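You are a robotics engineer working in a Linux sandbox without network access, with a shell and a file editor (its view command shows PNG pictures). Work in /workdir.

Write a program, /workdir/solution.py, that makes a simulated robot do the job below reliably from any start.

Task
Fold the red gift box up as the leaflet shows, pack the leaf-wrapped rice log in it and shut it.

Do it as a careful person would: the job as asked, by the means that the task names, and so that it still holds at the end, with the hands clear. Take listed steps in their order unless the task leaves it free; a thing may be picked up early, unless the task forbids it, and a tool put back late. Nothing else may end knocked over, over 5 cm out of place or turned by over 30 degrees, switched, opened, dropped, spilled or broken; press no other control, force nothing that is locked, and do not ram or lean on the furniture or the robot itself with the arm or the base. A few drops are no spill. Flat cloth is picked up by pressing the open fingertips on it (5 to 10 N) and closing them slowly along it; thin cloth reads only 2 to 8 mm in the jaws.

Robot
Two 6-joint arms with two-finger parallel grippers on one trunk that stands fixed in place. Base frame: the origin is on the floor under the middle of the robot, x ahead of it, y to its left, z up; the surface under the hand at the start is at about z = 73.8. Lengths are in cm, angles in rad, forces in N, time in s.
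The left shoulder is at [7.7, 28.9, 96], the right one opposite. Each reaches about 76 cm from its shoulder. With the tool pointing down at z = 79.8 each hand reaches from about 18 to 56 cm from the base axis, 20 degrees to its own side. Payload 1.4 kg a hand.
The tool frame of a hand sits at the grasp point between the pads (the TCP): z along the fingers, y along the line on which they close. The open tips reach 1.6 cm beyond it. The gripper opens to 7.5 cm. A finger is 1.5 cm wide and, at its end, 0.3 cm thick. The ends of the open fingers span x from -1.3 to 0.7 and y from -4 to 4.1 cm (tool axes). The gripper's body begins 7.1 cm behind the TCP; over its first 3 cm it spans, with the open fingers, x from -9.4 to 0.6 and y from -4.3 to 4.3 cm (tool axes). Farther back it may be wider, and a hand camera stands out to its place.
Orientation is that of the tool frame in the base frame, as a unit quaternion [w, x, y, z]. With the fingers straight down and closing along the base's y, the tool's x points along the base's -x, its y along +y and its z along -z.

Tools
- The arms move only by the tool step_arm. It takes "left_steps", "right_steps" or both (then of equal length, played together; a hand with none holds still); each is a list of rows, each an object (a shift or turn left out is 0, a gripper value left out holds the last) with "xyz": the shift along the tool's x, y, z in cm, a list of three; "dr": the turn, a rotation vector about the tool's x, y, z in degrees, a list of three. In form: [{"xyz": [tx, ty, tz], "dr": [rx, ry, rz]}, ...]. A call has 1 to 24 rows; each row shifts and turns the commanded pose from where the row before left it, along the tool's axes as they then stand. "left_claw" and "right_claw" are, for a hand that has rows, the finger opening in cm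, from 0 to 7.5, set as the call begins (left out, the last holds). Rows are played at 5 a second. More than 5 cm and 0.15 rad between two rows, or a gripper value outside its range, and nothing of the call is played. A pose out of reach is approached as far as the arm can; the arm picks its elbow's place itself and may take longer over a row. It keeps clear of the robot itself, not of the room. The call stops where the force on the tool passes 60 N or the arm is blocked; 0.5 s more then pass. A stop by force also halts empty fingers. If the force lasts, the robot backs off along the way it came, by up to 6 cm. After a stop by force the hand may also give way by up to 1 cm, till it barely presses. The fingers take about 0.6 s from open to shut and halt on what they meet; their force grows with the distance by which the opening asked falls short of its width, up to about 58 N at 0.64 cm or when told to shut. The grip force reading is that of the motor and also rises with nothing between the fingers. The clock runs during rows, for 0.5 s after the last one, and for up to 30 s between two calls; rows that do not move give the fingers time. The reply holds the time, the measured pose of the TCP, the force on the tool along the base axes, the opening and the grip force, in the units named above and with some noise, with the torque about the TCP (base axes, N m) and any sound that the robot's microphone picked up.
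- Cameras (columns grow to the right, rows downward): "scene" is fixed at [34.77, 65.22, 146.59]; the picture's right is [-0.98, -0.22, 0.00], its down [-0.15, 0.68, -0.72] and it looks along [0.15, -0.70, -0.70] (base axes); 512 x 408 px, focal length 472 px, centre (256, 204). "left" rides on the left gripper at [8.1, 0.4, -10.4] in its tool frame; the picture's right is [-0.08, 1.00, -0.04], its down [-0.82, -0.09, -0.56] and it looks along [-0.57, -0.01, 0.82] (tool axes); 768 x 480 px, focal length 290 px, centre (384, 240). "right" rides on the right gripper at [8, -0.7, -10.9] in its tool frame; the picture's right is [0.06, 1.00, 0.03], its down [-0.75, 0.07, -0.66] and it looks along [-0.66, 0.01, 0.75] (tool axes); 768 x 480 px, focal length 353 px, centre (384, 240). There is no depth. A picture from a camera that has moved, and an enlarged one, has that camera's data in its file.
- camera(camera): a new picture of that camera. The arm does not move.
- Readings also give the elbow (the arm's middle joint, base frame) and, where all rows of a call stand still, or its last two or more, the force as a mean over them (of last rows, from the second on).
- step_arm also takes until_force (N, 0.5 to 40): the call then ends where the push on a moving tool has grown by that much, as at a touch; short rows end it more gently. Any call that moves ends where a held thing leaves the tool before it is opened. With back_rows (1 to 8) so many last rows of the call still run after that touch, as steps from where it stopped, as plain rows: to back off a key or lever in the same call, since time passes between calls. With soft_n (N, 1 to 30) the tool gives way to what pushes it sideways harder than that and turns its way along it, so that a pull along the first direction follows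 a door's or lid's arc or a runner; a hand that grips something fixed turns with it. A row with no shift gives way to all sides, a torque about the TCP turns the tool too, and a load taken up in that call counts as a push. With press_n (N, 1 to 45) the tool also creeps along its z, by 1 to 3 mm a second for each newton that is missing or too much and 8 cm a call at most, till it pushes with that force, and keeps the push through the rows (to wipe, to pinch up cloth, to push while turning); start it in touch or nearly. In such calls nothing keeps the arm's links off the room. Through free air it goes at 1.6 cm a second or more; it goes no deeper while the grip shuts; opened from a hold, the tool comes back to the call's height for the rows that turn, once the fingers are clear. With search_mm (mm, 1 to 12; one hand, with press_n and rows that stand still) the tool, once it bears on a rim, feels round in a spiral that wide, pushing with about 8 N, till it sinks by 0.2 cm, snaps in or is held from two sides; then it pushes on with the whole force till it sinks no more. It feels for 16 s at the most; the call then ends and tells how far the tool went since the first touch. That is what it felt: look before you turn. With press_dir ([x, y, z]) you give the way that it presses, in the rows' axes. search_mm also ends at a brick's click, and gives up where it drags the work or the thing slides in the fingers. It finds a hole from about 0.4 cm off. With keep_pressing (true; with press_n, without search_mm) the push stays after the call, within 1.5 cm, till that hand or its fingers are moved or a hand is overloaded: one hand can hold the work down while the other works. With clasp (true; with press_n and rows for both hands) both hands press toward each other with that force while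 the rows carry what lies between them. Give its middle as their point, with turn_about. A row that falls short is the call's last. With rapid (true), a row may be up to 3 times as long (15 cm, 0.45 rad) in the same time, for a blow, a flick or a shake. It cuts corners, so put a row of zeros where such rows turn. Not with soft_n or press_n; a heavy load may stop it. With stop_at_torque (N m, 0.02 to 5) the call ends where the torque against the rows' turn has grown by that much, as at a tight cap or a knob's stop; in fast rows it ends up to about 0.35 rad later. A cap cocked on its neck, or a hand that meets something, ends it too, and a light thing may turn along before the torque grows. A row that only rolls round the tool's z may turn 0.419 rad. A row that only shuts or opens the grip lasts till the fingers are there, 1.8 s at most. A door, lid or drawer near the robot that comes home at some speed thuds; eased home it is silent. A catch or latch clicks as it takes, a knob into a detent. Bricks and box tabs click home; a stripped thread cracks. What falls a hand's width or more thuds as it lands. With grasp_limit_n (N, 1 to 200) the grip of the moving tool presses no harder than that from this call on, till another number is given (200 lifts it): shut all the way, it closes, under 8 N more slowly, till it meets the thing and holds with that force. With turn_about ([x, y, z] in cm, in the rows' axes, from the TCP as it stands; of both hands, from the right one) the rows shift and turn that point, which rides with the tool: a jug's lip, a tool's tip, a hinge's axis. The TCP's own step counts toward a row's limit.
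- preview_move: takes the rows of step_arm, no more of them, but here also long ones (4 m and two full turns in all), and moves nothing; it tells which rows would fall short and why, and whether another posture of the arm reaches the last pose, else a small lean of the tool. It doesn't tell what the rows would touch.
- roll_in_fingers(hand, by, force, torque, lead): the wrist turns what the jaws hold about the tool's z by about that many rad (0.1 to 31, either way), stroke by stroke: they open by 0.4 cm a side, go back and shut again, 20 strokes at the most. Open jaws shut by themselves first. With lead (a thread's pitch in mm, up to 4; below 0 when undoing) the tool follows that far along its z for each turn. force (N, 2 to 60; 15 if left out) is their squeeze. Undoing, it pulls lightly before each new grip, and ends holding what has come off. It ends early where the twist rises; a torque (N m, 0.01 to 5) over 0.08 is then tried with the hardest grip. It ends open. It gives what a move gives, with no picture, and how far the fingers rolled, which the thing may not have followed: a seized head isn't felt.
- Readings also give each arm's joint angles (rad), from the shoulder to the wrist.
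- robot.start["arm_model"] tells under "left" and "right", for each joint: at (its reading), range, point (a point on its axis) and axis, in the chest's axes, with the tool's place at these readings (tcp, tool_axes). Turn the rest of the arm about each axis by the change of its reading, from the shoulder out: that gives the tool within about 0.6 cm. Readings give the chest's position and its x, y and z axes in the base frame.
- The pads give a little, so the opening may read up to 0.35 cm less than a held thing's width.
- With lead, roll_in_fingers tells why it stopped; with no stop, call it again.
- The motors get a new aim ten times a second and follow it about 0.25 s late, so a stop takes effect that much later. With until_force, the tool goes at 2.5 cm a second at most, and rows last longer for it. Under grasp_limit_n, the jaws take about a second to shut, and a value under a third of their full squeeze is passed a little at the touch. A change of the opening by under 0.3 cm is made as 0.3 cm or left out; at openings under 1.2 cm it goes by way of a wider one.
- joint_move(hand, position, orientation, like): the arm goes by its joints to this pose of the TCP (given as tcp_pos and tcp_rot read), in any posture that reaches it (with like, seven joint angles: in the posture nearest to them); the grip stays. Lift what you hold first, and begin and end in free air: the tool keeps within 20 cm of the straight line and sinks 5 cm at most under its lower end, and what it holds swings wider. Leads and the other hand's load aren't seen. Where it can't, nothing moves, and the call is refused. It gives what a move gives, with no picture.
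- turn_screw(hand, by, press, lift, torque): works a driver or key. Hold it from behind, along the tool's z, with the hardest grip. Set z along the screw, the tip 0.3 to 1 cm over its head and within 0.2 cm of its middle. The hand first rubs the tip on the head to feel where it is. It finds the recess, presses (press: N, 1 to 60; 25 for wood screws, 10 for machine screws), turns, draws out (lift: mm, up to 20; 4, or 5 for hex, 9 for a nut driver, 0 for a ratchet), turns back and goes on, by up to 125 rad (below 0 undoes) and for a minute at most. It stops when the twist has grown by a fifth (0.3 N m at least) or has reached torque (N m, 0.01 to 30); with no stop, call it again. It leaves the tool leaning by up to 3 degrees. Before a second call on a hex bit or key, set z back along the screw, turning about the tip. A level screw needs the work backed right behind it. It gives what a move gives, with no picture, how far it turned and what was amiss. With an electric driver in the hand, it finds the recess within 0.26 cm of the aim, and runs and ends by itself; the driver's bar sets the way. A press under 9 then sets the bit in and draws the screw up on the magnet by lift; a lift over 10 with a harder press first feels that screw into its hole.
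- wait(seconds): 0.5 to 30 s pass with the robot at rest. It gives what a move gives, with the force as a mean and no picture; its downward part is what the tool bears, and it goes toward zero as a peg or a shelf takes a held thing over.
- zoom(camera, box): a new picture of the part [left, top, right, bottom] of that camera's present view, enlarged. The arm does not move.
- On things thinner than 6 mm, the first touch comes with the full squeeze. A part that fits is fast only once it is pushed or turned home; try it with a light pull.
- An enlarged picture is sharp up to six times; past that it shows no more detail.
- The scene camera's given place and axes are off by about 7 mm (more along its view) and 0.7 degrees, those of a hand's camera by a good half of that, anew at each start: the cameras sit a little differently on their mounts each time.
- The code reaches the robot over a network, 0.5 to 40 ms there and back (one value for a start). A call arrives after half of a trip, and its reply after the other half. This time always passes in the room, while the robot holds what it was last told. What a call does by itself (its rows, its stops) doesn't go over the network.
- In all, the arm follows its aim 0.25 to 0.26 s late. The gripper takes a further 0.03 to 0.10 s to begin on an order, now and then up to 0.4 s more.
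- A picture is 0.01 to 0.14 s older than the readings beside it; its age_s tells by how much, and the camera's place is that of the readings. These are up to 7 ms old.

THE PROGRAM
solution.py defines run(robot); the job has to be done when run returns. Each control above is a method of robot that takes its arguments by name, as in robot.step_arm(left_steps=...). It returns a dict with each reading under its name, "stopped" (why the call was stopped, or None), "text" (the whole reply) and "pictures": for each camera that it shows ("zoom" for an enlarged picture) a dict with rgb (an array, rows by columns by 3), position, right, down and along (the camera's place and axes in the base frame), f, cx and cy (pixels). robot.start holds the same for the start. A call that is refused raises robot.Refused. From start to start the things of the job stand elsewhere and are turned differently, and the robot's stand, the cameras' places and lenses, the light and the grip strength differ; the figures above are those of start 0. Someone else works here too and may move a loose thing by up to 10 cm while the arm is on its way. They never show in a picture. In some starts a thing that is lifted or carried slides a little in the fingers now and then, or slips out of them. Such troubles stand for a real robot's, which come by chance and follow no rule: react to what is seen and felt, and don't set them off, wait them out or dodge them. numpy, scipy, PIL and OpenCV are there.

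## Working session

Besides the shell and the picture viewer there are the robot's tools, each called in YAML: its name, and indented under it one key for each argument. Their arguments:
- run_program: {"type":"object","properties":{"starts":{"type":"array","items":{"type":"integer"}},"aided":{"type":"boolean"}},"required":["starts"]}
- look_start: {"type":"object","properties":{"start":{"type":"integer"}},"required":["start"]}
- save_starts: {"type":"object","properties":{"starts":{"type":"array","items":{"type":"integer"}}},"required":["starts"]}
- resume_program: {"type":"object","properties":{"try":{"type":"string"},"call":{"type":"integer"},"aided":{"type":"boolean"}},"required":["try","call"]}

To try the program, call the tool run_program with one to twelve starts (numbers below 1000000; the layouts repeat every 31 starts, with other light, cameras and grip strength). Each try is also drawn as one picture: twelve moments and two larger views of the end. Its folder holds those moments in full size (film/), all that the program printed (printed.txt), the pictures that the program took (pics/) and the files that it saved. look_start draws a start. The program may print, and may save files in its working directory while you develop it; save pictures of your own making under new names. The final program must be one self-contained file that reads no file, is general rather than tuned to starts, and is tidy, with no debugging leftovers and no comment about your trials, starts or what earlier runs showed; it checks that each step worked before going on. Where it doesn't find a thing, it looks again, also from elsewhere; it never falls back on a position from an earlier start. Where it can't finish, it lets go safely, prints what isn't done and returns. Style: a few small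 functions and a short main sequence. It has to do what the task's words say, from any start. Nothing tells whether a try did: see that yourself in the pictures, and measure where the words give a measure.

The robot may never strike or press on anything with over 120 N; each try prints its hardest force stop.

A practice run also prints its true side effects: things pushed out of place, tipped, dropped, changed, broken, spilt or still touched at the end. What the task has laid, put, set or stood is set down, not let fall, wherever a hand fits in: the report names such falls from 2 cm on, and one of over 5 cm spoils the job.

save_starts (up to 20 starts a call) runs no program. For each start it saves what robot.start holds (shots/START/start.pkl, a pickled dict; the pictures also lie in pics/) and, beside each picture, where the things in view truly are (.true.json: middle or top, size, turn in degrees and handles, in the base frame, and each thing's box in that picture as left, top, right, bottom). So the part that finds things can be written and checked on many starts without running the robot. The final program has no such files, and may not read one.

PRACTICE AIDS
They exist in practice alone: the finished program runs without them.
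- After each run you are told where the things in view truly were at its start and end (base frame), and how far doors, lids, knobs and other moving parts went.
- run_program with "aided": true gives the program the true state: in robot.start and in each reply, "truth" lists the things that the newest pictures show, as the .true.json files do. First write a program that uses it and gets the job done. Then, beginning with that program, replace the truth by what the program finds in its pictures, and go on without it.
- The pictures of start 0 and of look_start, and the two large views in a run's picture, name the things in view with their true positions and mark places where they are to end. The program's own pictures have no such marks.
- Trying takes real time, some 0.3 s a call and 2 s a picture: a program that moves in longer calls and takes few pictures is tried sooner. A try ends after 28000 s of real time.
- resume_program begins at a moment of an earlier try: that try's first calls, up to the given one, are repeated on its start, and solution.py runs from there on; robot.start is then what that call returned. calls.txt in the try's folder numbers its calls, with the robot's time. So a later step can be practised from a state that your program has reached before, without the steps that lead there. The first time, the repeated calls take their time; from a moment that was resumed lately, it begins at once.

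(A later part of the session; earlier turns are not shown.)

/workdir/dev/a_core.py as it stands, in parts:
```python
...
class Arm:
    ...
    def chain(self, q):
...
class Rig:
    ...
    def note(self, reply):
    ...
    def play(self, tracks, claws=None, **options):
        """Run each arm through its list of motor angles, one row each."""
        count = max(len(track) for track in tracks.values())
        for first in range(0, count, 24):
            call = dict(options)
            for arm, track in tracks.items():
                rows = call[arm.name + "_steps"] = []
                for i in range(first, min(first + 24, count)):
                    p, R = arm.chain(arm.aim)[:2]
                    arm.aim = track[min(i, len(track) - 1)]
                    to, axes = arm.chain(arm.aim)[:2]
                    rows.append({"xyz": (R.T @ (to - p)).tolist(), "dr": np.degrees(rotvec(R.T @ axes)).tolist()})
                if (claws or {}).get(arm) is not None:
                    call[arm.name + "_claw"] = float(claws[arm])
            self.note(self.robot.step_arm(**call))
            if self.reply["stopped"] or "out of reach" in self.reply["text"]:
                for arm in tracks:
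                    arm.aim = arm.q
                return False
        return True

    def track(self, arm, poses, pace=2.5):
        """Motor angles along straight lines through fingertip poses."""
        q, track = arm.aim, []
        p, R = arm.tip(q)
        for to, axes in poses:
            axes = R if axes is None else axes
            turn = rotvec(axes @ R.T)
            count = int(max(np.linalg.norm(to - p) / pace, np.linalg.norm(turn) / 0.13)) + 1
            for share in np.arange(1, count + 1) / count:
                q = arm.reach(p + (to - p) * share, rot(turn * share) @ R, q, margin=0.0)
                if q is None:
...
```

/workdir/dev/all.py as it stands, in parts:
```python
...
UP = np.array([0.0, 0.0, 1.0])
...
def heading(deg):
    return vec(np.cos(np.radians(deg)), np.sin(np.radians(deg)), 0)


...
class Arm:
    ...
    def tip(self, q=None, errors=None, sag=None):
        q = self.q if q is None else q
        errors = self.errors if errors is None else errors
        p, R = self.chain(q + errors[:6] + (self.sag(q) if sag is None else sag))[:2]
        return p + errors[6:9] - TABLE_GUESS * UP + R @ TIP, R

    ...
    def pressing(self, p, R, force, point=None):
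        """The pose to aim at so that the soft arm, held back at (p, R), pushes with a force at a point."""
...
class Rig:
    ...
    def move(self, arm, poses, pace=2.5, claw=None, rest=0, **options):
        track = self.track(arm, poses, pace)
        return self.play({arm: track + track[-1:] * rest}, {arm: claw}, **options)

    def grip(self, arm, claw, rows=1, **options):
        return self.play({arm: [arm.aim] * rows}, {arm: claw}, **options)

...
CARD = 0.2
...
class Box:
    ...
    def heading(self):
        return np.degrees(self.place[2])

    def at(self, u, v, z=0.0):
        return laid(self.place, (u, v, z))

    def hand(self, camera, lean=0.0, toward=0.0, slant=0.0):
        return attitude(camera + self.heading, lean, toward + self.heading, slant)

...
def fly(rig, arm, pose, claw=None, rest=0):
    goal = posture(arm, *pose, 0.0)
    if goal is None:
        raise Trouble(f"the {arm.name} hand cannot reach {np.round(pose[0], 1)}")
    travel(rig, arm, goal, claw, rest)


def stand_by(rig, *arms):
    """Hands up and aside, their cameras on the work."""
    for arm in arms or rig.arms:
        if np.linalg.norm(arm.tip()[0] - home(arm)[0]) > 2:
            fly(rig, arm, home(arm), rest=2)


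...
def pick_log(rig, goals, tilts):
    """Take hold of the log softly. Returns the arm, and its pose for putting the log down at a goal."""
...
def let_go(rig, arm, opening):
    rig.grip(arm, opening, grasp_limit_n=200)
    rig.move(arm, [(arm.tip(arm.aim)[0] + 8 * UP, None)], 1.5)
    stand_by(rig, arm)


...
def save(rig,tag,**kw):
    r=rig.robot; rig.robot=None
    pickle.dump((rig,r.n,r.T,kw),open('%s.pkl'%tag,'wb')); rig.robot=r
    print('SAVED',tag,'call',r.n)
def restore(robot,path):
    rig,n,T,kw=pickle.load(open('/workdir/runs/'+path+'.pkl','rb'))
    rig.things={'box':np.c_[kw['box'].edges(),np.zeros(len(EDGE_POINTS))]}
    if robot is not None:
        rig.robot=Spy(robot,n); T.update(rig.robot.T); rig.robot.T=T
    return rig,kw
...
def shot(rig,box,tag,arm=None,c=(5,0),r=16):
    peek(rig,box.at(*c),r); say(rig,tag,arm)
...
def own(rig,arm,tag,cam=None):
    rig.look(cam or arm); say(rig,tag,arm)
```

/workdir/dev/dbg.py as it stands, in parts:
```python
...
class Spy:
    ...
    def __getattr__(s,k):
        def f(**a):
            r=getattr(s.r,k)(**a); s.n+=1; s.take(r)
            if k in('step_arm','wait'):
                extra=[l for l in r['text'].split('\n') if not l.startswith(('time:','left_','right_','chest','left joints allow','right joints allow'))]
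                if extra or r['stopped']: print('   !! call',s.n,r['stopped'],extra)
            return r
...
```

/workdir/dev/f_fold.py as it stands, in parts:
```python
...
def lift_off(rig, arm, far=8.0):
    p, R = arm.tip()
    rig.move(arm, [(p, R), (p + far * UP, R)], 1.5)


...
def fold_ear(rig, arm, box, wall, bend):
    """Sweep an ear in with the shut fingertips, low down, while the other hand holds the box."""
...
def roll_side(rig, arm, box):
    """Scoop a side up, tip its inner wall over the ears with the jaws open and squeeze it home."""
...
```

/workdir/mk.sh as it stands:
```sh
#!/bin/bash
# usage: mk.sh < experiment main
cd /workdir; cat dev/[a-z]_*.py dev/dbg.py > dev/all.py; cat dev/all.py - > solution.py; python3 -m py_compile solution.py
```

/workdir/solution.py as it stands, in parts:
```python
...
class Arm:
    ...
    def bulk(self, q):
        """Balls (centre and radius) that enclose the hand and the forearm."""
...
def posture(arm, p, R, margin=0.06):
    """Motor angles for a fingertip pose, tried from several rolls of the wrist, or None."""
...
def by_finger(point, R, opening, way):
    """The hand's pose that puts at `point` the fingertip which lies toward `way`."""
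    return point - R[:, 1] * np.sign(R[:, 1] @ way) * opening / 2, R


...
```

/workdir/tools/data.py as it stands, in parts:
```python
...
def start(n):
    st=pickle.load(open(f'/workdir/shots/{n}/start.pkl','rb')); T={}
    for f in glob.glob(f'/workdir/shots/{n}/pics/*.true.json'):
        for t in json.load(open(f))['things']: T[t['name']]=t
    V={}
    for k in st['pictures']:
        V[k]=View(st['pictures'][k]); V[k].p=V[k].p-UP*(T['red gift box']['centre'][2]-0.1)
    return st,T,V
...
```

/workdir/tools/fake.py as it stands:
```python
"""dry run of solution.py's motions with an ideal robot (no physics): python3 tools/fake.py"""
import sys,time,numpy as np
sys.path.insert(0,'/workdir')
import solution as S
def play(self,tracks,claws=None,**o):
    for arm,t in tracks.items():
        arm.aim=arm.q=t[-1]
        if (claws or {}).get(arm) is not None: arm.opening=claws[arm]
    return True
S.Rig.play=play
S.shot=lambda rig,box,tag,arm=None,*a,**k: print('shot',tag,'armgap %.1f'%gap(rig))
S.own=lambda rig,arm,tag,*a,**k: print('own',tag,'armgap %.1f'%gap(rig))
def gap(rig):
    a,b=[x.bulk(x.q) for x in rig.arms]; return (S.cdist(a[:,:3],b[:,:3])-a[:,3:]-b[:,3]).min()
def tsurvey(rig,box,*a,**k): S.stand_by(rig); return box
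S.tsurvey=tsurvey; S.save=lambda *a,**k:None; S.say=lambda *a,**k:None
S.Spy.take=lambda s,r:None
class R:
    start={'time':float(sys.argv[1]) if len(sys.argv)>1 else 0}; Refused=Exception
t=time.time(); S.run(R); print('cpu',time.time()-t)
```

```bash
cd /workdir && sed -n '/^def own/,$p' runs/051_start0/solution.py; sed -n '/^def own/,$p' runs/050_start0/solution.py; cat runs/050_start0/printed.txt | cut -c1-260; sed -n '/^def own/,$p' runs/045_start0/solution.py; cat runs/045_start0/printed.txt | cut -c1-260
```

```text
def own(rig,arm,tag,cam=None):
    rig.look(cam or arm); say(rig,tag,arm)
@guarded
def run(robot):
    rig,kw=restore(robot,'049_start0/h'); box=kw['box']; L,Rt=rig.arms
    arm=Rt; (p,R),axis,crease=arm.tip(),heading(box.heading+90),box.at(5.09,0,0.1)
    for turn in np.arange(0,12,1.5):
        T=rot(axis*np.radians(turn))
        rig.move(arm,[arm.pressing(crease+T@(p-crease),T@R,-4*UP,box.at(5.09,-8.9))])
        got=np.degrees(rotvec(arm.tip()[1]@R.T)@axis); own(rig,arm,'%.1f got %.1f'%(turn,got))
        if got>3: break
    save(rig,'h',box=box,centre=kw['centre'])
    roll_side(rig,L,box)
    stand_by(rig,L); rig.grip(Rt,4,grasp_limit_n=200); lift_off(rig,Rt)
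    box=tsurvey(rig,box,['left outer','left top','left inner'],'s')
    save(rig,'s',box=box,centre=kw['centre'])
def own(rig,arm,tag,cam=None):
    rig.look(cam or arm); say(rig,tag,arm)
@guarded
def run(robot):
    rig,kw=restore(robot,'049_start0/h'); box=kw['box']; L,Rt=rig.arms
    roll_side(rig,L,box)
    stand_by(rig,L); rig.grip(Rt,4,grasp_limit_n=200); lift_off(rig,Rt)
    box=tsurvey(rig,box,['left outer','left top','left inner'],'s')
    save(rig,'s',box=box,centre=kw['centre'])
#356 up tip [41.31 20.39  6.7 ] aim [41.18 20.22  7.2 ] F [ 5.  3. -4.] box [42.1, 4.8, 74.0] 1 t1 F=87 B=92 lid=-28? tuck=13? eFL=92 eFR=86 eBL=92 eBR=89 oL=30 tL=9 iL=23 iR=15
#364 (4.2, 5.8) tip [41.39 11.21  5.45] aim [41.35 10.65  5.17] F [-5.  4.  5.] box [42.0, 4.7, 73.9] 1 t0 F=87? B=92 lid=-28? tuck=13? eFL=92 eFR=86 eBL=92 eBR=89 oL=90 tL=57 iL=37 iR=15
#366 (6.6, 5.4) tip [41.37 11.46  5.29] aim [41.33 11.92  5.28] F [-6.  4.  2.] box [42.0, 4.6, 73.9] 1 t0 F=87? B=92 lid=-28? tuck=13? eFL=92 eFR=86 eBL=93 eBR=89 oL=90 tL=57 iL=54 iR=15
#368 (6.8, 4) tip [41.41 11.71  4.63] aim [41.33 11.93  3.93] F [-3.  1.  4.] box [42.0, 4.6, 73.9] 1 t0 F=87? B=92 lid=-28? tuck=13? eFL=92 eFR=86 eBL=93 eBR=89 oL=90 tL=62 iL=71 iR=15
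#370 (7.3, 2.8) tip [41.59 11.84  3.53] aim [41.32 12.18  2.76] F [-3.  1.  2.] box [42.0, 4.6, 73.9] 1 t0 F=87 B=92 lid=-28? tuck=13? eFL=92 eFR=86 eBL=94 eBR=89 oL=90 tL=65 iL=89 iR=15
#372 (7.8, 1) tip [41.67 12.17  1.33] aim [41.32 12.43  1.  ] F [-1.  1.  2.] box [42.0, 4.6, 73.9] 1 t0 F=87 B=92 lid=-28? tuck=13? eFL=90 eFR=86 eBL=90 eBR=89 oL=90 tL=67 iL=105 iR=15
#374 shut 0.57 tip [41.73 12.57  1.25] aim [41.31 12.83  0.8 ] F [ 0. -0.  4.] box [42.0, 4.6, 73.9] 1 t0 F=87 B=92 lid=-28? tuck=13? eFL=90 eFR=86 eBL=90 eBR=89 oL=90 tL=67 iL=113 iR=15
#376 open 7.50 tip [41.54 12.24  1.92] aim [41.32 12.46  2.17] F [ 2. -1. -0.] box [42.0, 4.6, 73.9] 1 t0 F=87 B=92 lid=-28? tuck=13? eFL=90 eFR=86 eBL=89 eBR=89 oL=86 tL=50 iL=87 iR=15
   !! call 379 None ["right hand out of reach, approached as far as the arm can: row 1 (row 1: the arm can't take that pose from this posture; short by 0.0 cm and 0.052 rad)"]
#384 [42.41  3.88] 0.4 box [42.3, 4.7, 73.9] 0 t0 F=87 B=80? lid=-29? tuck=13? eFL=90 eFR=86 eBL=89 eBR=75? oL=51 tL=36 iL=60 iR=15
SAVED s call 384
def own(rig,arm,tag,cam=None):
    rig.look(cam or arm); say(rig,tag,arm)
@guarded
def run(robot):
    rig,kw=restore(robot,'037_start0/b'); box=kw['box']; L,Rt=rig.arms
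    hold_down(rig, Rt, box.at(1.5,2.5), box.hand(90,24,0,20))
    w=box.angles['back']; s=w+box.angles['lid']
    fly(rig,L,on_lid(box,w,s+2,18),4.5); bend_back_wall(rig,box,w,s,148,4)
    expect(rig,box,back=90,lid=0)
    box=tsurvey(rig,box,['back','lid'])
    goal=vec(42,3,0); turn_box(rig,box,goal); box=Box(goal,box.angles); expect(rig,box)
    box=tsurvey(rig,box)
    for _ in range(3):
        if box.slope('right inner')<9:
            pry(rig,Rt,box,'right inner',-1.5,180,50,most=35)
            box=tsurvey(rig,box,['right inner'])
    save(rig,'a',box=box,centre=kw['centre'])
    for arm,holder in ((Rt,L),(L,Rt)):
        hold_down(rig, holder, box.at(-1.2, -4.6*arm.side), box.hand(180, 14, 90*arm.side, 25))
        for wall in ('front','back'): fold_ear(rig,arm,box,wall,156)
        stand_by(rig,arm); lift_off(rig,holder)
        box=tsurvey(rig,box,[n for n in NAMES if 'ear' in n],'e')
    save(rig,'e',box=box,centre=kw['centre'])
#264 113 push 1.7 far 8.09 a 113 [44.18 10.08  1.67] box [43.9, 10.9, 73.9] 95 t0 F=86 B=115 lid=-45 tuck=4 iL=10?
#266 125 push 1.8 far 8.09 a 125 [44.14 10.44  1.67] box [43.9, 11.0, 73.9] 96 t0 F=86 B=124 lid=-49 tuck=4 iL=10?
#268 136 push 2.1 far 8.09 a 134 [44.16 10.27  1.67] box [43.9, 11.0, 73.9] 96 t0 F=86 B=135 lid=-55 tuck=4 iL=10?
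#270 148 push 2.9 far 8.09 a 141 [44.19  9.96  1.67] box [43.9, 11.0, 73.9] 96 t0 F=86 B=142 lid=-55 tuck=4 eBL=-4 eBR=-4 iL=10?
#272 148 push 3.7 far 8.09 a 142 [44.21  9.74  1.67] box [43.9, 11.0, 73.9] 96 t0 F=86 B=144 lid=-56 tuck=3 eBL=-6 eBR=-6 iL=10?
#281 [44.14  9.75] 95.8 box [43.9, 10.5, 73.9] 95 t0 F=86 B=80 lid=-25 tuck=13 iL=10
#291 [41.92  3.29] 0.4 box [41.9, 4.2, 73.9] 0 t0 F=86 B=78? lid=-26? tuck=13? iL=10
   pry right inner 0 50 |6.28 -0.51 t-1.6 F4 g3 |5.98 -0.47 t13.3 F10 g7 |5.03 -0.27 t34.5 F13 g14 |4.35 0.17 t24.7 F3 g5 
#304 [41.71  3.86] 2.1 box [41.6, 4.8, 73.9] 2 t0 F=86 B=60? lid=-27? tuck=13? iL=10 iR=15
SAVED a call 304
#310 ear tip [38.82 -2.54  1.46] aim [38.12 -2.02  1.3 ] F [-1. -2.  2.] box [41.6, 4.8, 73.9] 2 t0 F=79 B=60 lid=-27 tuck=13? eFR=149 eBR=-2 iL=10 iR=15
#315 ear tip [45.88 -2.01  0.38] aim [46.37 -1.72  1.29] F [ 1. -0. -2.] box [41.7, 4.9, 73.9] 3 t0 F=79 B=57 lid=-27? tuck=13? eFR=86 eBR=133 iL=10 iR=15
#322 [41.82  3.9 ] 3.0 box [41.7, 4.9, 73.9] 3 t0 F=79 B=59? lid=-28? tuck=13? eFR=86 eBR=75? iL=10 iR=15
#328 ear tip [38.01  9.63  1.29] aim [37.56  9.43  1.3 ] F [-0. -0.  1.] box [41.7, 4.9, 73.9] 3 t0 F=79 B=59 lid=-28 tuck=13? eFL=160 eFR=86 eBL=-2 eBR=75 iL=10 iR=15
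#333 ear tip [45.8  10.    1.11] aim [46.    9.87  1.29] F [ 0.  1. -0.] box [41.7, 4.9, 73.9] 3 t0 F=79 B=71 lid=-28 tuck=13? eFL=92 eFR=86 eBL=162 eBR=75 iL=10 iR=15?
#340 [41.74  3.92] 2.9 box [41.7, 4.9, 73.9] 3 t0 F=79 B=71? lid=-28? tuck=13? eFL=92 eFR=86 eBL=93 eBR=75? iL=10 iR=15
SAVED e call 340
```

View /workdir/runs/052_start0/s.png

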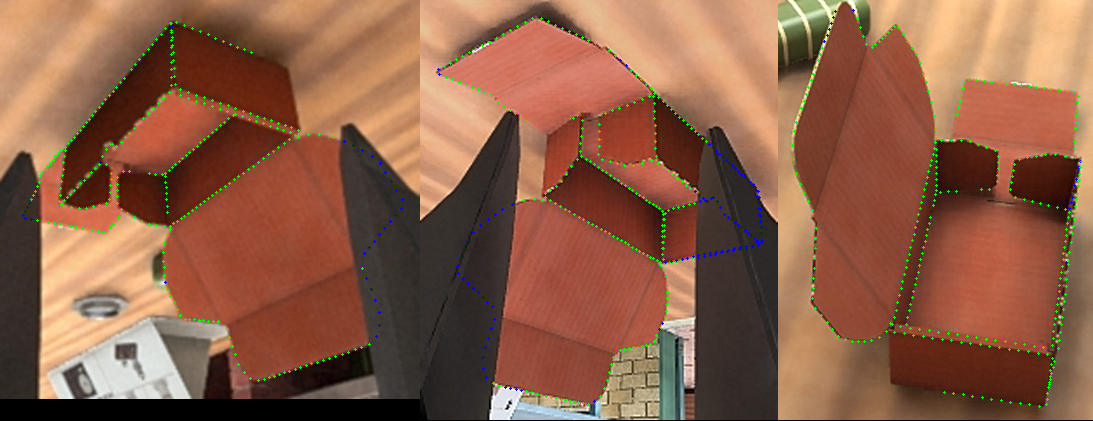

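```bash
cd /workdir && cat >> dev/f_fold.py <<'E'


def hold_side(rig, arm, box):
    """Pinch a finished side wall and press the box on the table with it."""
    p, R = box.at(-1.2, 8.83 * arm.side, 2.5), box.hand(180, slant=18)
    fly(rig, arm, (p + 6 * UP, R), 4)
    rig.move(arm, [(p, R)], 1.5, rest=1)
    rig.grip(arm, 0, grasp_limit_n=15)
    rig.move(arm, [arm.pressing(p, R, -4 * UP)])


def pack_log(rig, box):
    """Carry the log low to the box's side, over the wall and down onto the base."""
    arm, (p, R) = pick_log(rig, [box.place + [0, 0, np.pi / 2]], (0,))
    beside = p + 18 * heading(box.heading + 90 * arm.side)
    way = [(arm.tip(arm.aim)[0] + 1.8 * UP, None), (beside + 1.8 * UP, R), (beside + 7.6 * UP, R), (p + 7.6 * UP, R)]
    rig.move(arm, way, 1.5, rest=1); shot(rig,box,'over %.2f'%arm.opening,arm)
    rig.move(arm, [(p + CARD * UP, R)], 1.2, rest=1); shot(rig,box,'down %.2f'%arm.opening,arm)
    let_go(rig, arm, arm.opening + 1.0)
E
cat > /tmp/main.py <<'E'
@guarded
def run(robot):
    rig,kw=restore(robot,'052_start0/s'); box=kw['box']; L,Rt=rig.arms
    hold_side(rig,L,box)
    fold_ear(rig,Rt,box,'back',156); own(rig,Rt,'ear done')
    roll_side(rig,Rt,box)
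    stand_by(rig,Rt); rig.grip(L,4,grasp_limit_n=200); lift_off(rig,L)
    box=tsurvey(rig,box,['right outer','right top','right inner'],'s')
    save(rig,'s',box=box,centre=kw['centre'])
    if robot.start['time']>0:
        pack_log(rig,box)
        box=tsurvey(rig,box,[],'l')
        save(rig,'l',box=box,centre=kw['centre'])
E
./mk.sh < /tmp/main.py && python3 tools/fake.py
```

```text
own ear armgap 9.2
own ear done armgap 20.4
own up armgap 20.0
own (4.2, 5.8) armgap 6.1
own (4.6, 4.2) armgap 3.4
own (5.5, 2.5) armgap 3.0
own (6.4, 1.2) armgap 2.7
own (7.4, 1.5) armgap 3.2
own shut 0.00 armgap 3.7
own slide 0.00 armgap 5.0
own open 7.50 armgap 5.2
cpu 0.1060328483581543
```

```bash
cd /workdir && cat > /tmp/t.py <<'E'
import sys; sys.path.insert(0,'/workdir')
from solution import *
rig,kw=restore(None,'052_start0/s'); box=kw['box']; L,Rt=rig.arms
def gap(qa,qb):
    a,b=L.bulk(qa),Rt.bulk(qb); d=(cdist(a[:,:3],b[:,:3])-a[:,3:]-b[:,3]); return round(d.min(),1),np.unravel_index(d.argmin(),d.shape)
inward=heading(box.heading+90)
for slant in (14,22):
  for nm,h in (('pinch',(box.at(-1.2,8.83,2.5),box.hand(180,slant=18))),('pinch35',(box.at(-1.2,8.83,2.5),box.hand(180,slant=38))),('press',(box.at(-1.2,4.6),box.hand(180,14,-90,25))),('press2',(box.at(-1.2,3),box.hand(180,22,-90,25)))):
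    L.opening=0; qa=posture(L,*h)
    out=[]
    for v,z,lean,o in ((4.2,5.8,14,5.2),(4.6,4.2,4,4.7),(6.4,1.2,0,2.9),(8.5,1,0,0.7)):
        Rt.opening=o
        qb=posture(Rt,*by_finger(box.at(-0.7,-v,z),box.hand(180,lean,90,slant),o,inward))
        out.append(gap(qa,qb) if qa is not None and qb is not None else None)
    print(slant,nm,out)
E
python3 /tmp/t.py
```

```text
14 pinch [(np.float64(5.8), (np.int64(6), np.int64(2))), (np.float64(3.0), (np.int64(15), np.int64(15))), (np.float64(2.5), (np.int64(15), np.int64(15))), (np.float64(3.6), (np.int64(15), np.int64(15)))]
14 pinch35 [(np.float64(6.4), (np.int64(6), np.int64(2))), (np.float64(5.5), (np.int64(15), np.int64(15))), (np.float64(4.9), (np.int64(15), np.int64(15))), (np.float64(5.8), (np.int64(15), np.int64(15)))]
14 press [(np.float64(4.3), (np.int64(6), np.int64(2))), (np.float64(3.6), (np.int64(6), np.int64(2))), (np.float64(3.3), (np.int64(15), np.int64(15))), (np.float64(4.4), (np.int64(15), np.int64(15)))]
14 press2 [(np.float64(4.3), (np.int64(6), np.int64(2))), (np.float64(3.5), (np.int64(6), np.int64(2))), (np.float64(3.9), (np.int64(6), np.int64(6))), (np.float64(4.9), (np.int64(6), np.int64(6)))]
22 pinch [(np.float64(5.8), (np.int64(6), np.int64(2))), (np.float64(2.9), (np.int64(15), np.int64(15))), (np.float64(2.4), (np.int64(15), np.int64(15))), (np.float64(3.5), (np.int64(15), np.int64(15)))]
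22 pinch35 [(np.float64(6.1), (np.int64(6), np.int64(2))), (np.float64(4.1), (np.int64(15), np.int64(15))), (np.float64(3.5), (np.int64(15), np.int64(15))), (np.float64(4.5), (np.int64(15), np.int64(15)))]
22 press [(np.float64(4.2), (np.int64(6), np.int64(2))), (np.float64(3.5), (np.int64(6), np.int64(2))), (np.float64(2.7), (np.int64(15), np.int64(15))), (np.float64(3.7), (np.int64(15), np.int64(15)))]
22 press2 [(np.float64(4.2), (np.int64(6), np.int64(2))), (np.float64(3.4), (np.int64(6), np.int64(2))), (np.float64(3.7), (np.int64(6), np.int64(6))), (np.float64(4.7), (np.int64(6), np.int64(6)))]
```

```bash
cd /workdir && sed -i 's/box.hand(180, slant=18)/box.hand(180, slant=36)/' dev/f_fold.py && ./mk.sh < /tmp/main.py && python3 tools/fake.py
```

```text
own ear armgap 7.7
own ear done armgap 21.1
own up armgap 20.3
own (4.2, 5.8) armgap 7.0
own (4.6, 4.2) armgap 5.8
own (5.5, 2.5) armgap 5.3
own (6.4, 1.2) armgap 5.0
own (7.4, 1.5) armgap 5.5
own shut 0.00 armgap 6.0
own slide 0.00 armgap 6.5
own open 7.50 armgap 7.1
cpu 0.1056668758392334
```

resume_program:
  try: "052_start0"
  call: 392
  aided: true

```text
start 0: the program ran to its end; ended at 710 s after 61 calls; force stops 0; side effects: none; picture: runs/053_start0/film.png
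truly, at the start (base frame, cm): red gift box middle [42.1, 5.6, 73.9], turned -86.0 degrees; leaf-wrapped rice log middle [56.2, -11.8, 76.0], turned -72.0 degrees; red gift box inside top [42.5, 5.6, 74.0], turned -86.0 degrees; red gift box left front ear middle [33.7, 16.1, 73.9], turned to -0.0 degrees (shut 90.0, open 0.0); red gift box front wall middle [34.2, 5.1, 73.9], turned to -0.0 degrees (shut 90.0, open 0.0); red gift box right inner wall middle [43.2, -12.4, 73.9], turned to -0.0 degrees (shut 90.0, open 0.0); red gift box right wall top middle [43.1, -9.4, 73.9], turned to -0.0 degrees (shut 90.0, open 0.0); red gift box left outer wall middle [41.4, 17.5, 73.9], turned to -0.0 degrees (shut 90.0, open 0.0); red gift box right front ear middle [35.1, -5.9, 73.9], turned to -0.0 degrees (shut 90.0, open 0.0); red gift box left wall top middle [41.2, 20.6, 73.9], turned to -0.0 degrees (shut 90.0, open 0.0); red gift box right outer wall middle [42.9, -6.3, 73.9], turned to -0.0 degrees (shut 90.0, open 0.0); red gift box left inner wall middle [41.0, 23.6, 73.9], turned to -0.0 degrees (shut 90.0, open 0.0); red gift box left back ear middle [49.2, 17.1, 73.9], turned to -0.0 degrees (shut 90.0, open 0.0); red gift box back wall middle [50.1, 6.1, 73.9], turned to -0.0 degrees (shut 90.0, open 0.0); red gift box right back ear middle [50.6, -5.0, 73.9], turned to -0.0 degrees (shut 90.0, open 0.0); filter chamber middle [44.2, -40.7, 76.5], turned -90.0 degrees
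truly, at the end (base frame, cm): red gift box middle [39.5, 6.4, 73.9], turned -102.0 degrees; leaf-wrapped rice log middle [39.4, 4.0, 76.1], turned 2.0 degrees; red gift box left wall top middle [41.3, 15.1, 79.6], turned to 81.7 degrees (shut 90.0, open 0.0); red gift box left outer wall middle [41.3, 15.3, 76.7], turned to 89.6 degrees (shut 90.0, open 0.0); red gift box left inner wall middle [41.2, 14.8, 76.8], turned to 97.5 degrees (shut 90.0, open 0.0); red gift box front wall middle [34.5, 7.4, 76.7], turned to 90.2 degrees (shut 90.0, open 0.0); red gift box left back ear middle [44.5, 14.4, 76.8], turned to 90.0 degrees (shut 90.0, open 0.0); red gift box left lid wing middle [50.3, 14.8, 83.6], turned to -0.4 degrees (shut 90.0, open 0.0); red gift box right wall top middle [36.5, -8.3, 74.0], turned to 20.0 degrees (shut 90.0, open 0.0); glass with sweet milk middle [31.6, -50.5, 78.0], turned -86.0 degrees; filter chamber middle [44.2, -40.7, 76.5], turned -90.0 degrees; red gift box right inner wall middle [37.0, -5.8, 74.3], turned to 155.9 degrees (shut 90.0, open 0.0); red gift box right lid wing middle [46.2, -5.5, 83.6], turned to -0.9 degrees (shut 90.0, open 0.0); red gift box right outer wall middle [37.1, -5.3, 73.9], turned to 0.6 degrees (shut 90.0, open 0.0); red gift box right front ear middle [34.9, -1.8, 76.5], turned to 85.8 degrees (shut 90.0, open 0.0); red gift box right back ear middle [40.9, -3.4, 76.8], turned to 75.6 degrees (shut 90.0, open 0.0)
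truly, parts that move: red gift box left front ear turns from 90 (shut) to 0 (open) degrees: -0 at the start, -0 to 91.6 on the way, 89.4 at the end; red gift box front wall turns from 90 (shut) to 0 (open) degrees: -0 at the start, -0 to 90.3 on the way, 90.2 at the end; red gift box right inner wall turns from 90 (shut) to 0 (open) degrees: -0 at the start, -0 to 156.2 on the way, 155.9 at the end; red gift box right wall top turns from 90 (shut) to 0 (open) degrees: -0 at the start, -0.2 to 24.4 on the way, 20 at the end; red gift box left outer wall turns from 90 (shut) to 0 (open) degrees: -0 at the start, -0 to 90.5 on the way, 89.6 at the end; red gift box right front ear turns from 90 (shut) to 0 (open) degrees: -0 at the start, -0 to 87.8 on the way, 85.8 at the end; red gift box left wall top turns from 90 (shut) to 0 (open) degrees: -0 at the start, -0.6 to 103 on the way, 81.7 at the end; red gift box right outer wall turns from 90 (shut) to 0 (open) degrees: -0 at the start, -1.6 to 15 on the way, 0.6 at the end
82 eBL=90 eBR=75 oL=90 tL=87 iL=93 iR=15
#405 up tip [ 40.29 -13.3    5.37] aim [ 41.8  -12.38   7.2 ] F [ 3. -2. -3.] box [41.9, 5.7, 73.9] 2 t0 F=87 B=89 lid=-28? tuck=13? eFL=90 eFR=82 eBL=90 eBR=75 oL=90 tL=87 iL=93 oR=13 tR=11 iR=31
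#413 (4.2, 5.8) tip [40.   -3.95  3.74] aim [41.48 -2.81  5.17] F [-4. -4.  2.] box [41.9, 5.7, 73.9] 2 t0 F=87 B=89 lid=-28? tuck=13? eFL=90 eFR=82 eBL=90 eBR=75 oL=90 tL=87 iL=93 oR=4 tR=10 iR=137
#415 (4.6, 4.2) tip [40.02 -3.97  2.69] aim [41.49 -3.04  4.03] F [-5. -5.  1.] box [41.9, 5.7, 73.9] 2 t0 F=87 B=89 lid=-28? tuck=13? eFL=90 eFR=82 eBL=90 eBR=76 oL=90 tL=87 iL=93 tR=10 iR=144
#417 (5.5, 2.5) tip [40.09 -3.89  1.34] aim [41.5  -3.49  2.43] F [-3. -2.  2.] box [41.9, 5.7, 73.9] 2 t0 F=87 B=89 lid=-28? tuck=13? eFL=90 eFR=83 eBL=90 eBR=83 oL=90 tL=87 iL=93 tR=16 iR=156
#419 (6.4, 1.2) tip [40.12 -4.02  0.64] aim [41.52 -3.94  1.2 ] F [-3. -1.  5.] box [41.9, 5.7, 73.9] 2 t0 F=87 B=89 lid=-28? tuck=13? eFL=90 eFR=83 eBL=90 eBR=75 oL=90 tL=87 iL=93 tR=24 iR=156
#421 (7.4, 1.5) tip [40.23 -4.56  0.65] aim [41.53 -4.39  1.5 ] F [1. 1. 3.] box [41.9, 5.7, 73.9] 2 t0 F=87 B=89 lid=-28? tuck=13? eFL=90 eFR=83 eBL=90 eBR=75 oL=90 tL=87 iL=93 tR=24 iR=156
#423 shut 0.16 tip [40.44 -4.56  0.72] aim [41.55 -4.94  1.6 ] F [ 6.  7. -1.] box [42.0, 5.4, 73.9] 3 t0 F=86 B=89 lid=-28? tuck=13? eFL=90 eFR=87 eBL=90 eBR=75 oL=90 tL=87 iL=93 tR=24 iR=156
#425 slide 0.23 tip [40.32 -4.62  0.14] aim [38.42 -7.3  -2.12] F [-2.  1. 15.] box [42.0, 5.4, 73.9] 3 t0 F=90 B=89 lid=-28? tuck=13? eFL=90 eFR=88 eBL=90 eBR=75 oL=90 tL=87 iL=94 tR=24 iR=156
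#427 open 7.47 tip [40.3  -2.66  1.25] aim [41.54 -4.63  2.17] F [ 1.  6. -2.] box [41.8, 4.3, 73.9] 3 t0 F=90 B=89 lid=-28? tuck=13? eFL=90 eFR=86 eBL=89 eBR=75 oL=90 tL=86 iL=94 tR=24 iR=156
#436 [41.24  3.38] 3.8 box [41.1, 4.2, 73.9] 3 t0 F=90 B=89? lid=-28? tuck=13? eFL=89 eFR=86 eBL=89 eBR=75? oL=90 tL=86 iL=93 tR=24 iR=156
SAVED s call 436
#445 over 4.60 tip [39.29  2.61  6.46] aim [41.18  4.02  8.72] F [-2. -1. -1.] box [38.8, 6.3, 73.9] -11 t0 F=90 B=89 lid=-28 tuck=13 eFL=89? eFR=86 eBL=89? eBR=75 oL=90 tL=86 iL=93? tR=24? iR=156
#447 down 4.59 tip [39.64  3.07  0.84] aim [41.18  4.02  1.32] F [-1. -1.  4.] box [39.3, 6.5, 74.1] -13 t3 F=90 B=83 lid=-29 tuck=13 eFL=89? eFR=86 eBL=90 eBR=75 oL=90 tL=86 iL=93? tR=24? iR=156
#453 [39.6   5.62] -10.9 box [39.5, 6.4, 73.9] -12 t0 F=90 B=82? lid=-28? tuck=13? eFL=89? eFR=86 eBL=90 eBR=76? oL=90 tL=82 iL=98 tR=20 iR=156
SAVED l call 453
```

```bash
cd /workdir && head -c 1500 runs/053_start0/printed.txt; sed -n '383,400p' runs/053_start0/calls.txt | cut -c1-420; grep -l "out of reach" runs/*/printed.txt | while read f; do grep -H "out of reach" $f | cut -c1-260; done
```

```text
   !! call 398 None ['heard: click']
#400 ear tip [44.67 -2.36  0.27] aim [45.87 -1.69  1.29] F [ 1. -2.  2.] box [41.9, 5.8, 73.9] 2 t0 F=87 B=89 lid=-28? tuck=13? eFL=90 eFR=87 eBL=90 eBR=118 oL=90 tL=87 iL=93 iR=15
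#402 ear done tip [ 42.52 -12.96   4.31] aim [ 44.26 -12.44   6.2 ] F [-1.  1. -0.] box [41.9, 5.8, 73.9] 2 t0 F=87 B=89 lid=-28? tuck=13? eFL=90 eFR=82 eBL=90 eBR=75 oL=90 tL=87 iL=93 iR=15
#405 up tip [ 40.29 -13.3    5.37] aim [ 41.8  -12.38   7.2 ] F [ 3. -2. -3.] box [41.9, 5.7, 73.9] 2 t0 F=87 B=89 lid=-28? tuck=13? eFL=90 eFR=82 eBL=90 eBR=75 oL=90 tL=87 iL=93 oR=13 tR=11 iR=31
#413 (4.2, 5.8) tip [40.   -3.95  3.74] aim [41.48 -2.81  5.17] F [-4. -4.  2.] box [41.9, 5.7, 73.9] 2 t0 F=87 B=89 lid=-28? tuck=13? eFL=90 eFR=82 eBL=90 eBR=75 oL=90 tL=87 iL=93 oR=4 tR=10 iR=137
#415 (4.6, 4.2) tip [40.02 -3.97  2.69] aim [41.49 -3.04  4.03] F [-5. -5.  1.] box [41.9, 5.7, 73.9] 2 t0 F=87 B=89 lid=-28? tuck=13? eFL=90 eFR=82 eBL=90 eBR=76 oL=90 tL=87 iL=93 tR=10 iR=144
#417 (5.5, 2.5) tip [40.09 -3.89  1.34] aim [41.5  -3.49  2.43] F [-3. -2.  2.] box [41.9, 5.7, 73.9] 2 t0 F=87 B=89 lid=-28? tuck=13? eFL=90 eFR=83 eBL=90 eBR=83 oL=90 tL=87 iL=93 tR=16 iR=156
#419 (6.4, 1.2) tip [40.12 -4.02  0.64] aim [41.52 -3.94  1.2 ] F [-3. -1.  5.] box [41.9, 5.7, 73.9] 2 t0 F=87 B=89 lid=-28? tuck=13? eFL=90 eFR=83 eBL=90 eBR=75 oL=90 tL=87 iL=93 tR=24 iR=156
#421 (7.4, 1.5) tip [40.23 -4.56  0.65] aim [41.53 -4.39  1.5 ] F [1. 1. 3.] box [41.9, 5.7, 73.9] 2 t0 F=87 B=89383 615.5 s step_arm
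384 615.5 s camera
385 617.5 s step_arm
386 620.2 s step_arm
387 621.6 s step_arm
388 623.5 s step_arm
389 626.7 s step_arm
390 626.7 s camera
391 626.7 s camera
392 626.8 s zoom
393 629.1 s step_arm
394 630.6 s step_arm
395 634.1 s step_arm
396 634.8 s step_arm
397 637.4 s step_arm
398 642.7 s step_arm
399 645.2 s step_arm
400 645.2 s camera
runs/014_start0/printed.txt:   !! call 119 None ["right hand out of reach, approached as far as the arm can: row 8 (row 8: the arm would meet the robot's body; short by 2.0 cm and 0.0 rad)"]
runs/014_start0/printed.txt:   !! call 120 None ["right hand out of reach, approached as far as the arm can: row 1 (row 1: the arm would meet the robot's body; short by 0.7 cm and 0.0 rad)"]
runs/019_start21/printed.txt:TROUBLE the log is out of reach [('run', 902), ('put_log_aside', 793), ('pick_log', 766)]
runs/019_start9/printed.txt:   !! call 31 None ['right hand out of reach, approached as far as the arm can: row 4 (row 4: the arm would meet the other arm; short by 0.4 cm and 0.07 rad)']
runs/026_start0/printed.txt:   !! call 126 None ['left hand out of reach, approached as far as the arm can: row 12 (row 12: the arm would meet the other arm; short by 2.1 cm and 0.122 rad)']
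runs/032_start0/printed.txt:   !! call 213 None ['right hand out of reach, approached as far as the arm can: row 8 (row 8: the arm would meet the other arm; short by 3.2 cm and 0.087 rad)']
runs/036_start0/printed.txt:   !! call 229 None ['left hand out of reach, approached as far as the arm can: row 15 (row 15: the arm would meet the other arm; short by 0.4 cm and 0.017 rad)']
runs/036_start0/printed.txt:   !! call 231 None ['right hand out of reach, approached as far as the arm can: row 1 (row 1: the arm would meet the other arm; short by 1.3 cm and 0.035 rad)']
runs/036_start0/printed.txt:   !! call 232 None ['right hand out of reach, approached as far as the arm can: row 1 (row 1: the arm would meet the other arm; short by 3.6 cm and 0.052 rad)']
runs/043_start0/printed.txt:   !! call 398 None ["right hand out of reach, approached as far as the arm can: row 1 (row 1: the arm can't take that pose from this posture; short by 0.0 cm and 0.105 rad)"]
runs/046_start0/printed.txt:   !! call 346 None ["left hand out of reach, approached as far as the arm can: row 13 (row 13: the arm would meet the robot's body; short by 0.6 cm and 0.07 rad)"]
runs/047_start0/printed.txt:   !! call 378 None ["right hand out of reach, approached as far as the arm can: row 1 (row 1: the arm can't take that pose from this posture; short by 0.0 cm and 0.07 rad)"]
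runs/048_start0/printed.txt:   !! call 382 None ["right hand out of reach, approached as far as the arm can: row 1 (row 1: the arm can't take that pose from this posture; short by 0.0 cm and 0.07 rad)"]
runs/049_start0/printed.txt:   !! call 377 None ["right hand out of reach, approached as far as the arm can: row 1 (row 1: the arm can't take that pose from this posture; short by 0.0 cm and 0.052 rad)"]
runs/050_start0/printed.txt:   !! call 379 None ["right hand out of reach, approached as far as the arm can: row 1 (row 1: the arm can't take that pose from this posture; short by 0.0 cm and 0.052 rad)"]
runs/051_start0/printed.txt:   !! call 385 None ["right hand out of reach, approached as far as the arm can: row 1 (row 1: the arm can't take that pose from this posture; short by 0.0 cm and 0.07 rad)"]
runs/052_start0/printed.txt:   !! call 387 None ["right hand out of reach, approached as far as the arm can: row 1 (row 1: the arm can't take that pose from this posture; short by 0.0 cm and 0.07 rad)"]
```

```bash
cd /workdir && python3 - <<'E'
s=open('dev/a_core.py').read()
s=s.replace('''                for arm in tracks:
                    arm.aim = arm.q
                return False
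        return True
''','''                for arm in tracks:
                    self.anchor(arm, arm.q)
                return False
        return True

    def anchor(self, arm, q):
        """Rows are relative: after one was cut short, give the arm a known aim again."""
        arm.aim = np.clip(q, *(arm.limits + [0.01, -0.01]).T)
        p, R = arm.chain(arm.aim)[:2]
        try:
            self.note(self.robot.joint_move(hand=arm.name, position=p.tolist(), like=np.insert(arm.aim, 2, 0).tolist(),
                                            orientation=np.roll(Rotation.from_matrix(R).as_quat(), 1).tolist()))
        except self.robot.Refused as refusal:
            print(f"The {arm.name} arm's aim stays uncertain: {refusal}")
''')
open('dev/a_core.py','w').write(s)
s=open('dev/dbg.py').read()
s=s.replace("if k in('step_arm','wait'):","if k in('step_arm','wait','joint_move'):")
open('dev/dbg.py','w').write(s)
E
sed -i 's/^    hold_side(rig,L,box)/    say(rig,"before",Rt); rig.anchor(Rt,Rt.aim); say(rig,"after",Rt); print(rig.reply["text"])\n    hold_side(rig,L,box); own(rig,L,"held")/' /tmp/main.py && ./mk.sh < /tmp/main.py
```

```text
(no output)
```

resume_program:
  try: "052_start0"
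  call: 392
  aided: true

```text
start 0: the program ran to its end; ended at 711 s after 64 calls; force stops 0; side effects: none; picture: runs/054_start0/film.png
truly, at the start (base frame, cm): red gift box middle [42.1, 5.6, 73.9], turned -86.0 degrees; leaf-wrapped rice log middle [56.2, -11.8, 76.0], turned -72.0 degrees; red gift box inside top [42.5, 5.6, 74.0], turned -86.0 degrees; red gift box left front ear middle [33.7, 16.1, 73.9], turned to -0.0 degrees (shut 90.0, open 0.0); red gift box front wall middle [34.2, 5.1, 73.9], turned to -0.0 degrees (shut 90.0, open 0.0); red gift box right inner wall middle [43.2, -12.4, 73.9], turned to -0.0 degrees (shut 90.0, open 0.0); red gift box right wall top middle [43.1, -9.4, 73.9], turned to -0.0 degrees (shut 90.0, open 0.0); red gift box left outer wall middle [41.4, 17.5, 73.9], turned to -0.0 degrees (shut 90.0, open 0.0); red gift box right front ear middle [35.1, -5.9, 73.9], turned to -0.0 degrees (shut 90.0, open 0.0); red gift box left wall top middle [41.2, 20.6, 73.9], turned to -0.0 degrees (shut 90.0, open 0.0); red gift box right outer wall middle [42.9, -6.3, 73.9], turned to -0.0 degrees (shut 90.0, open 0.0); red gift box left inner wall middle [41.0, 23.6, 73.9], turned to -0.0 degrees (shut 90.0, open 0.0); red gift box left back ear middle [49.2, 17.1, 73.9], turned to -0.0 degrees (shut 90.0, open 0.0); red gift box back wall middle [50.1, 6.1, 73.9], turned to -0.0 degrees (shut 90.0, open 0.0); red gift box right back ear middle [50.6, -5.0, 73.9], turned to -0.0 degrees (shut 90.0, open 0.0); filter chamber middle [44.2, -40.7, 76.5], turned -90.0 degrees
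truly, at the end (base frame, cm): red gift box middle [41.6, 5.7, 73.8], turned -92.0 degrees; leaf-wrapped rice log middle [41.7, 4.9, 76.1], turned 0.0 degrees; red gift box left wall top middle [41.9, 14.6, 79.6], turned to 85.4 degrees (shut 90.0, open 0.0); red gift box left front ear middle [38.9, 14.7, 76.7], turned to 89.4 degrees (shut 90.0, open 0.0); red gift box left outer wall middle [41.9, 14.8, 76.7], turned to 89.5 degrees (shut 90.0, open 0.0); red gift box left inner wall middle [41.9, 14.3, 76.8], turned to 93.8 degrees (shut 90.0, open 0.0); red gift box left lid wing middle [49.8, 15.8, 84.0], turned to -0.5 degrees (shut 90.0, open 0.0); red gift box right wall top middle [41.2, -7.0, 78.6], turned to 28.9 degrees (shut 90.0, open 0.0); filter chamber middle [44.2, -40.7, 76.5], turned -90.0 degrees; red gift box front wall middle [36.4, 5.9, 76.7], turned to 86.6 degrees (shut 90.0, open 0.0); glass with sweet milk middle [31.6, -50.5, 78.0], turned -86.0 degrees; red gift box right inner wall middle [41.3, -4.5, 80.0], turned to 74.2 degrees (shut 90.0, open 0.0); red gift box right front ear middle [38.3, -3.2, 76.7], turned to 85.9 degrees (shut 90.0, open 0.0); red gift box right outer wall middle [41.3, -5.2, 76.1], turned to 51.5 degrees (shut 90.0, open 0.0); red gift box right lid wing middle [49.1, -4.9, 84.0], turned to -0.5 degrees (shut 90.0, open 0.0); red gift box lid middle [49.4, 5.4, 83.9], turned to -28.3 degrees (shut 90.0, open 0.0)
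truly, parts that move: red gift box left front ear turns from 90 (shut) to 0 (open) degrees: -0 at the start, -0 to 89.8 on the way, 89.4 at the end; red gift box front wall turns from 90 (shut) to 0 (open) degrees: -0 at the start, -0 to 86.7 on the way, 86.6 at the end; red gift box right inner wall turns from 90 (shut) to 0 (open) degrees: -0 at the start, -0 to 137.5 on the way, 74.2 at the end; red gift box right wall top turns from 90 (shut) to 0 (open) degrees: -0 at the start, -0.2 to 55.3 on the way, 28.9 at the end; red gift box left outer wall turns from 90 (shut) to 0 (open) degrees: -0 at the start, -0 to 90.4 on the way, 89.5 at the end; red gift box right front ear turns from 90 (shut) to 0 (open) degrees: -0 at the start, -0 to 91.6 on the way, 85.9 at the end; red gift box left wall top turns from 90 (shut) to 0 (open) degrees: -0 at the start, -0 to 86.1 on the way, 85.4 at the end; red gift box right outer wall turns from 90 (shut) to 0 (open) degrees: -0 at the start, -0 to 90.5 on the way, 51.5 at the end
 tR=8 iR=27
#415 (4.2, 5.8) tip [41.43 -3.18  5.56] aim [41.48 -2.81  5.17] F [-3. -4.  0.] box [41.8, 5.0, 73.9] 1 t0 F=87 B=89 lid=-28? tuck=13? eFL=90 eFR=90 eBL=90 eBR=90 oL=90 tL=86 iL=95 oR=90 tR=18 iR=77
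#417 (4.6, 4.2) tip [41.51 -3.31  4.42] aim [41.49 -3.04  4.03] F [-3. -4.  2.] box [41.8, 5.0, 73.9] 1 t0 F=87 B=89 lid=-28? tuck=13? eFL=90 eFR=90 eBL=90 eBR=90 oL=90 tL=86 iL=95 oR=90 tR=17 iR=100
#419 (5.5, 2.5) tip [41.63 -3.34  2.88] aim [41.5  -3.49  2.43] F [ 0. -1.  3.] box [41.8, 5.0, 73.9] 1 t0 F=87 B=89 lid=-28? tuck=13? eFL=90 eFR=89 eBL=90 eBR=89 oL=90 tL=86 iL=95 oR=90 tR=15 iR=123
#421 (6.4, 1.2) tip [41.7  -3.62  1.85] aim [41.52 -3.94  1.2 ] F [1. 0. 2.] box [41.8, 5.0, 73.9] 1 t0 F=87 B=89 lid=-28? tuck=13? eFL=90 eFR=90 eBL=90 eBR=90 oL=90 tL=86 iL=95 oR=90 tR=14 iR=138
#423 (7.4, 1.5) tip [41.78 -4.1   1.85] aim [41.53 -4.39  1.5 ] F [1. 1. 1.] box [41.8, 5.0, 73.9] 1 t0 F=87 B=89 lid=-28? tuck=13? eFL=90 eFR=90 eBL=90 eBR=90 oL=90 tL=86 iL=94 oR=90 tR=26 iR=137
#425 shut 0.55 tip [41.84 -4.75  1.83] aim [41.55 -4.94  1.6 ] F [1. 1. 0.] box [41.8, 5.0, 73.9] 1 t0 F=87 B=89 lid=-28? tuck=13? eFL=90 eFR=90 eBL=90 eBR=90 oL=90 tL=86 iL=94 oR=90 tR=51 iR=128
#427 slide 0.60 tip [41.67 -4.79  1.45] aim [38.42 -7.3  -2.12] F [-1.  1. 12.] box [41.8, 5.0, 73.9] 1 t0 F=87 B=89 lid=-28? tuck=13? eFL=90 eFR=90 eBL=90 eBR=90 oL=90 tL=86 iL=94 oR=90 tR=55 iR=124
#429 open 7.50 tip [40.55 -4.71  1.41] aim [41.54 -4.63  2.17] F [-5. -0. -3.] box [41.8, 5.0, 73.9] 1 t0 F=87 B=89 lid=-28? tuck=13? eFL=90 eFR=89 eBL=90 eBR=89 oL=90 tL=86 iL=94 oR=86 tR=34 iR=101
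   !! call 432 None ["left hand out of reach, approached as far as the arm can: row 1 (row 1: the arm can't take that pose from this posture; short by 0.0 cm and 0.07 rad)"]
#438 [42.12  4.2 ] 1.9 box [42.0, 4.9, 73.9] 1 t0 F=87 B=88? lid=-28? tuck=13? eFL=89 eFR=86 eBL=89? eBR=87? oL=90 tL=85 iL=94 oR=51 tR=29 iR=74
SAVED s call 438
#448 over 4.60 tip [41.73  3.99  8.06] aim [42.09  4.84  8.72] F [-2. -2. -3.] box [41.6, 5.7, 73.9] -2 t0 F=87 B=88 lid=-28 tuck=13 eFL=89 eFR=86 eBL=89? eBR=87 oL=90 tL=85 iL=94? oR=52 tR=29? iR=74
#450 down 4.59 tip [41.93  4.51  1.36] aim [42.09  4.84  1.32] F [ 0. -0. -0.] box [41.6, 5.7, 73.8] -2 t0 F=87 B=88 lid=-28 tuck=13 eFL=89 eFR=86 eBL=89? eBR=87 oL=90 tL=85 iL=94? oR=52 tR=29? iR=74
#456 [41.76  4.85] -1.3 box [41.6, 5.7, 73.8] -2 t0 F=87 B=88? lid=-28? tuck=13? eFL=89 eFR=86 eBL=89? eBR=87? oL=90 tL=85 iL=94 oR=52 tR=29 iR=74
SAVED l call 456
```

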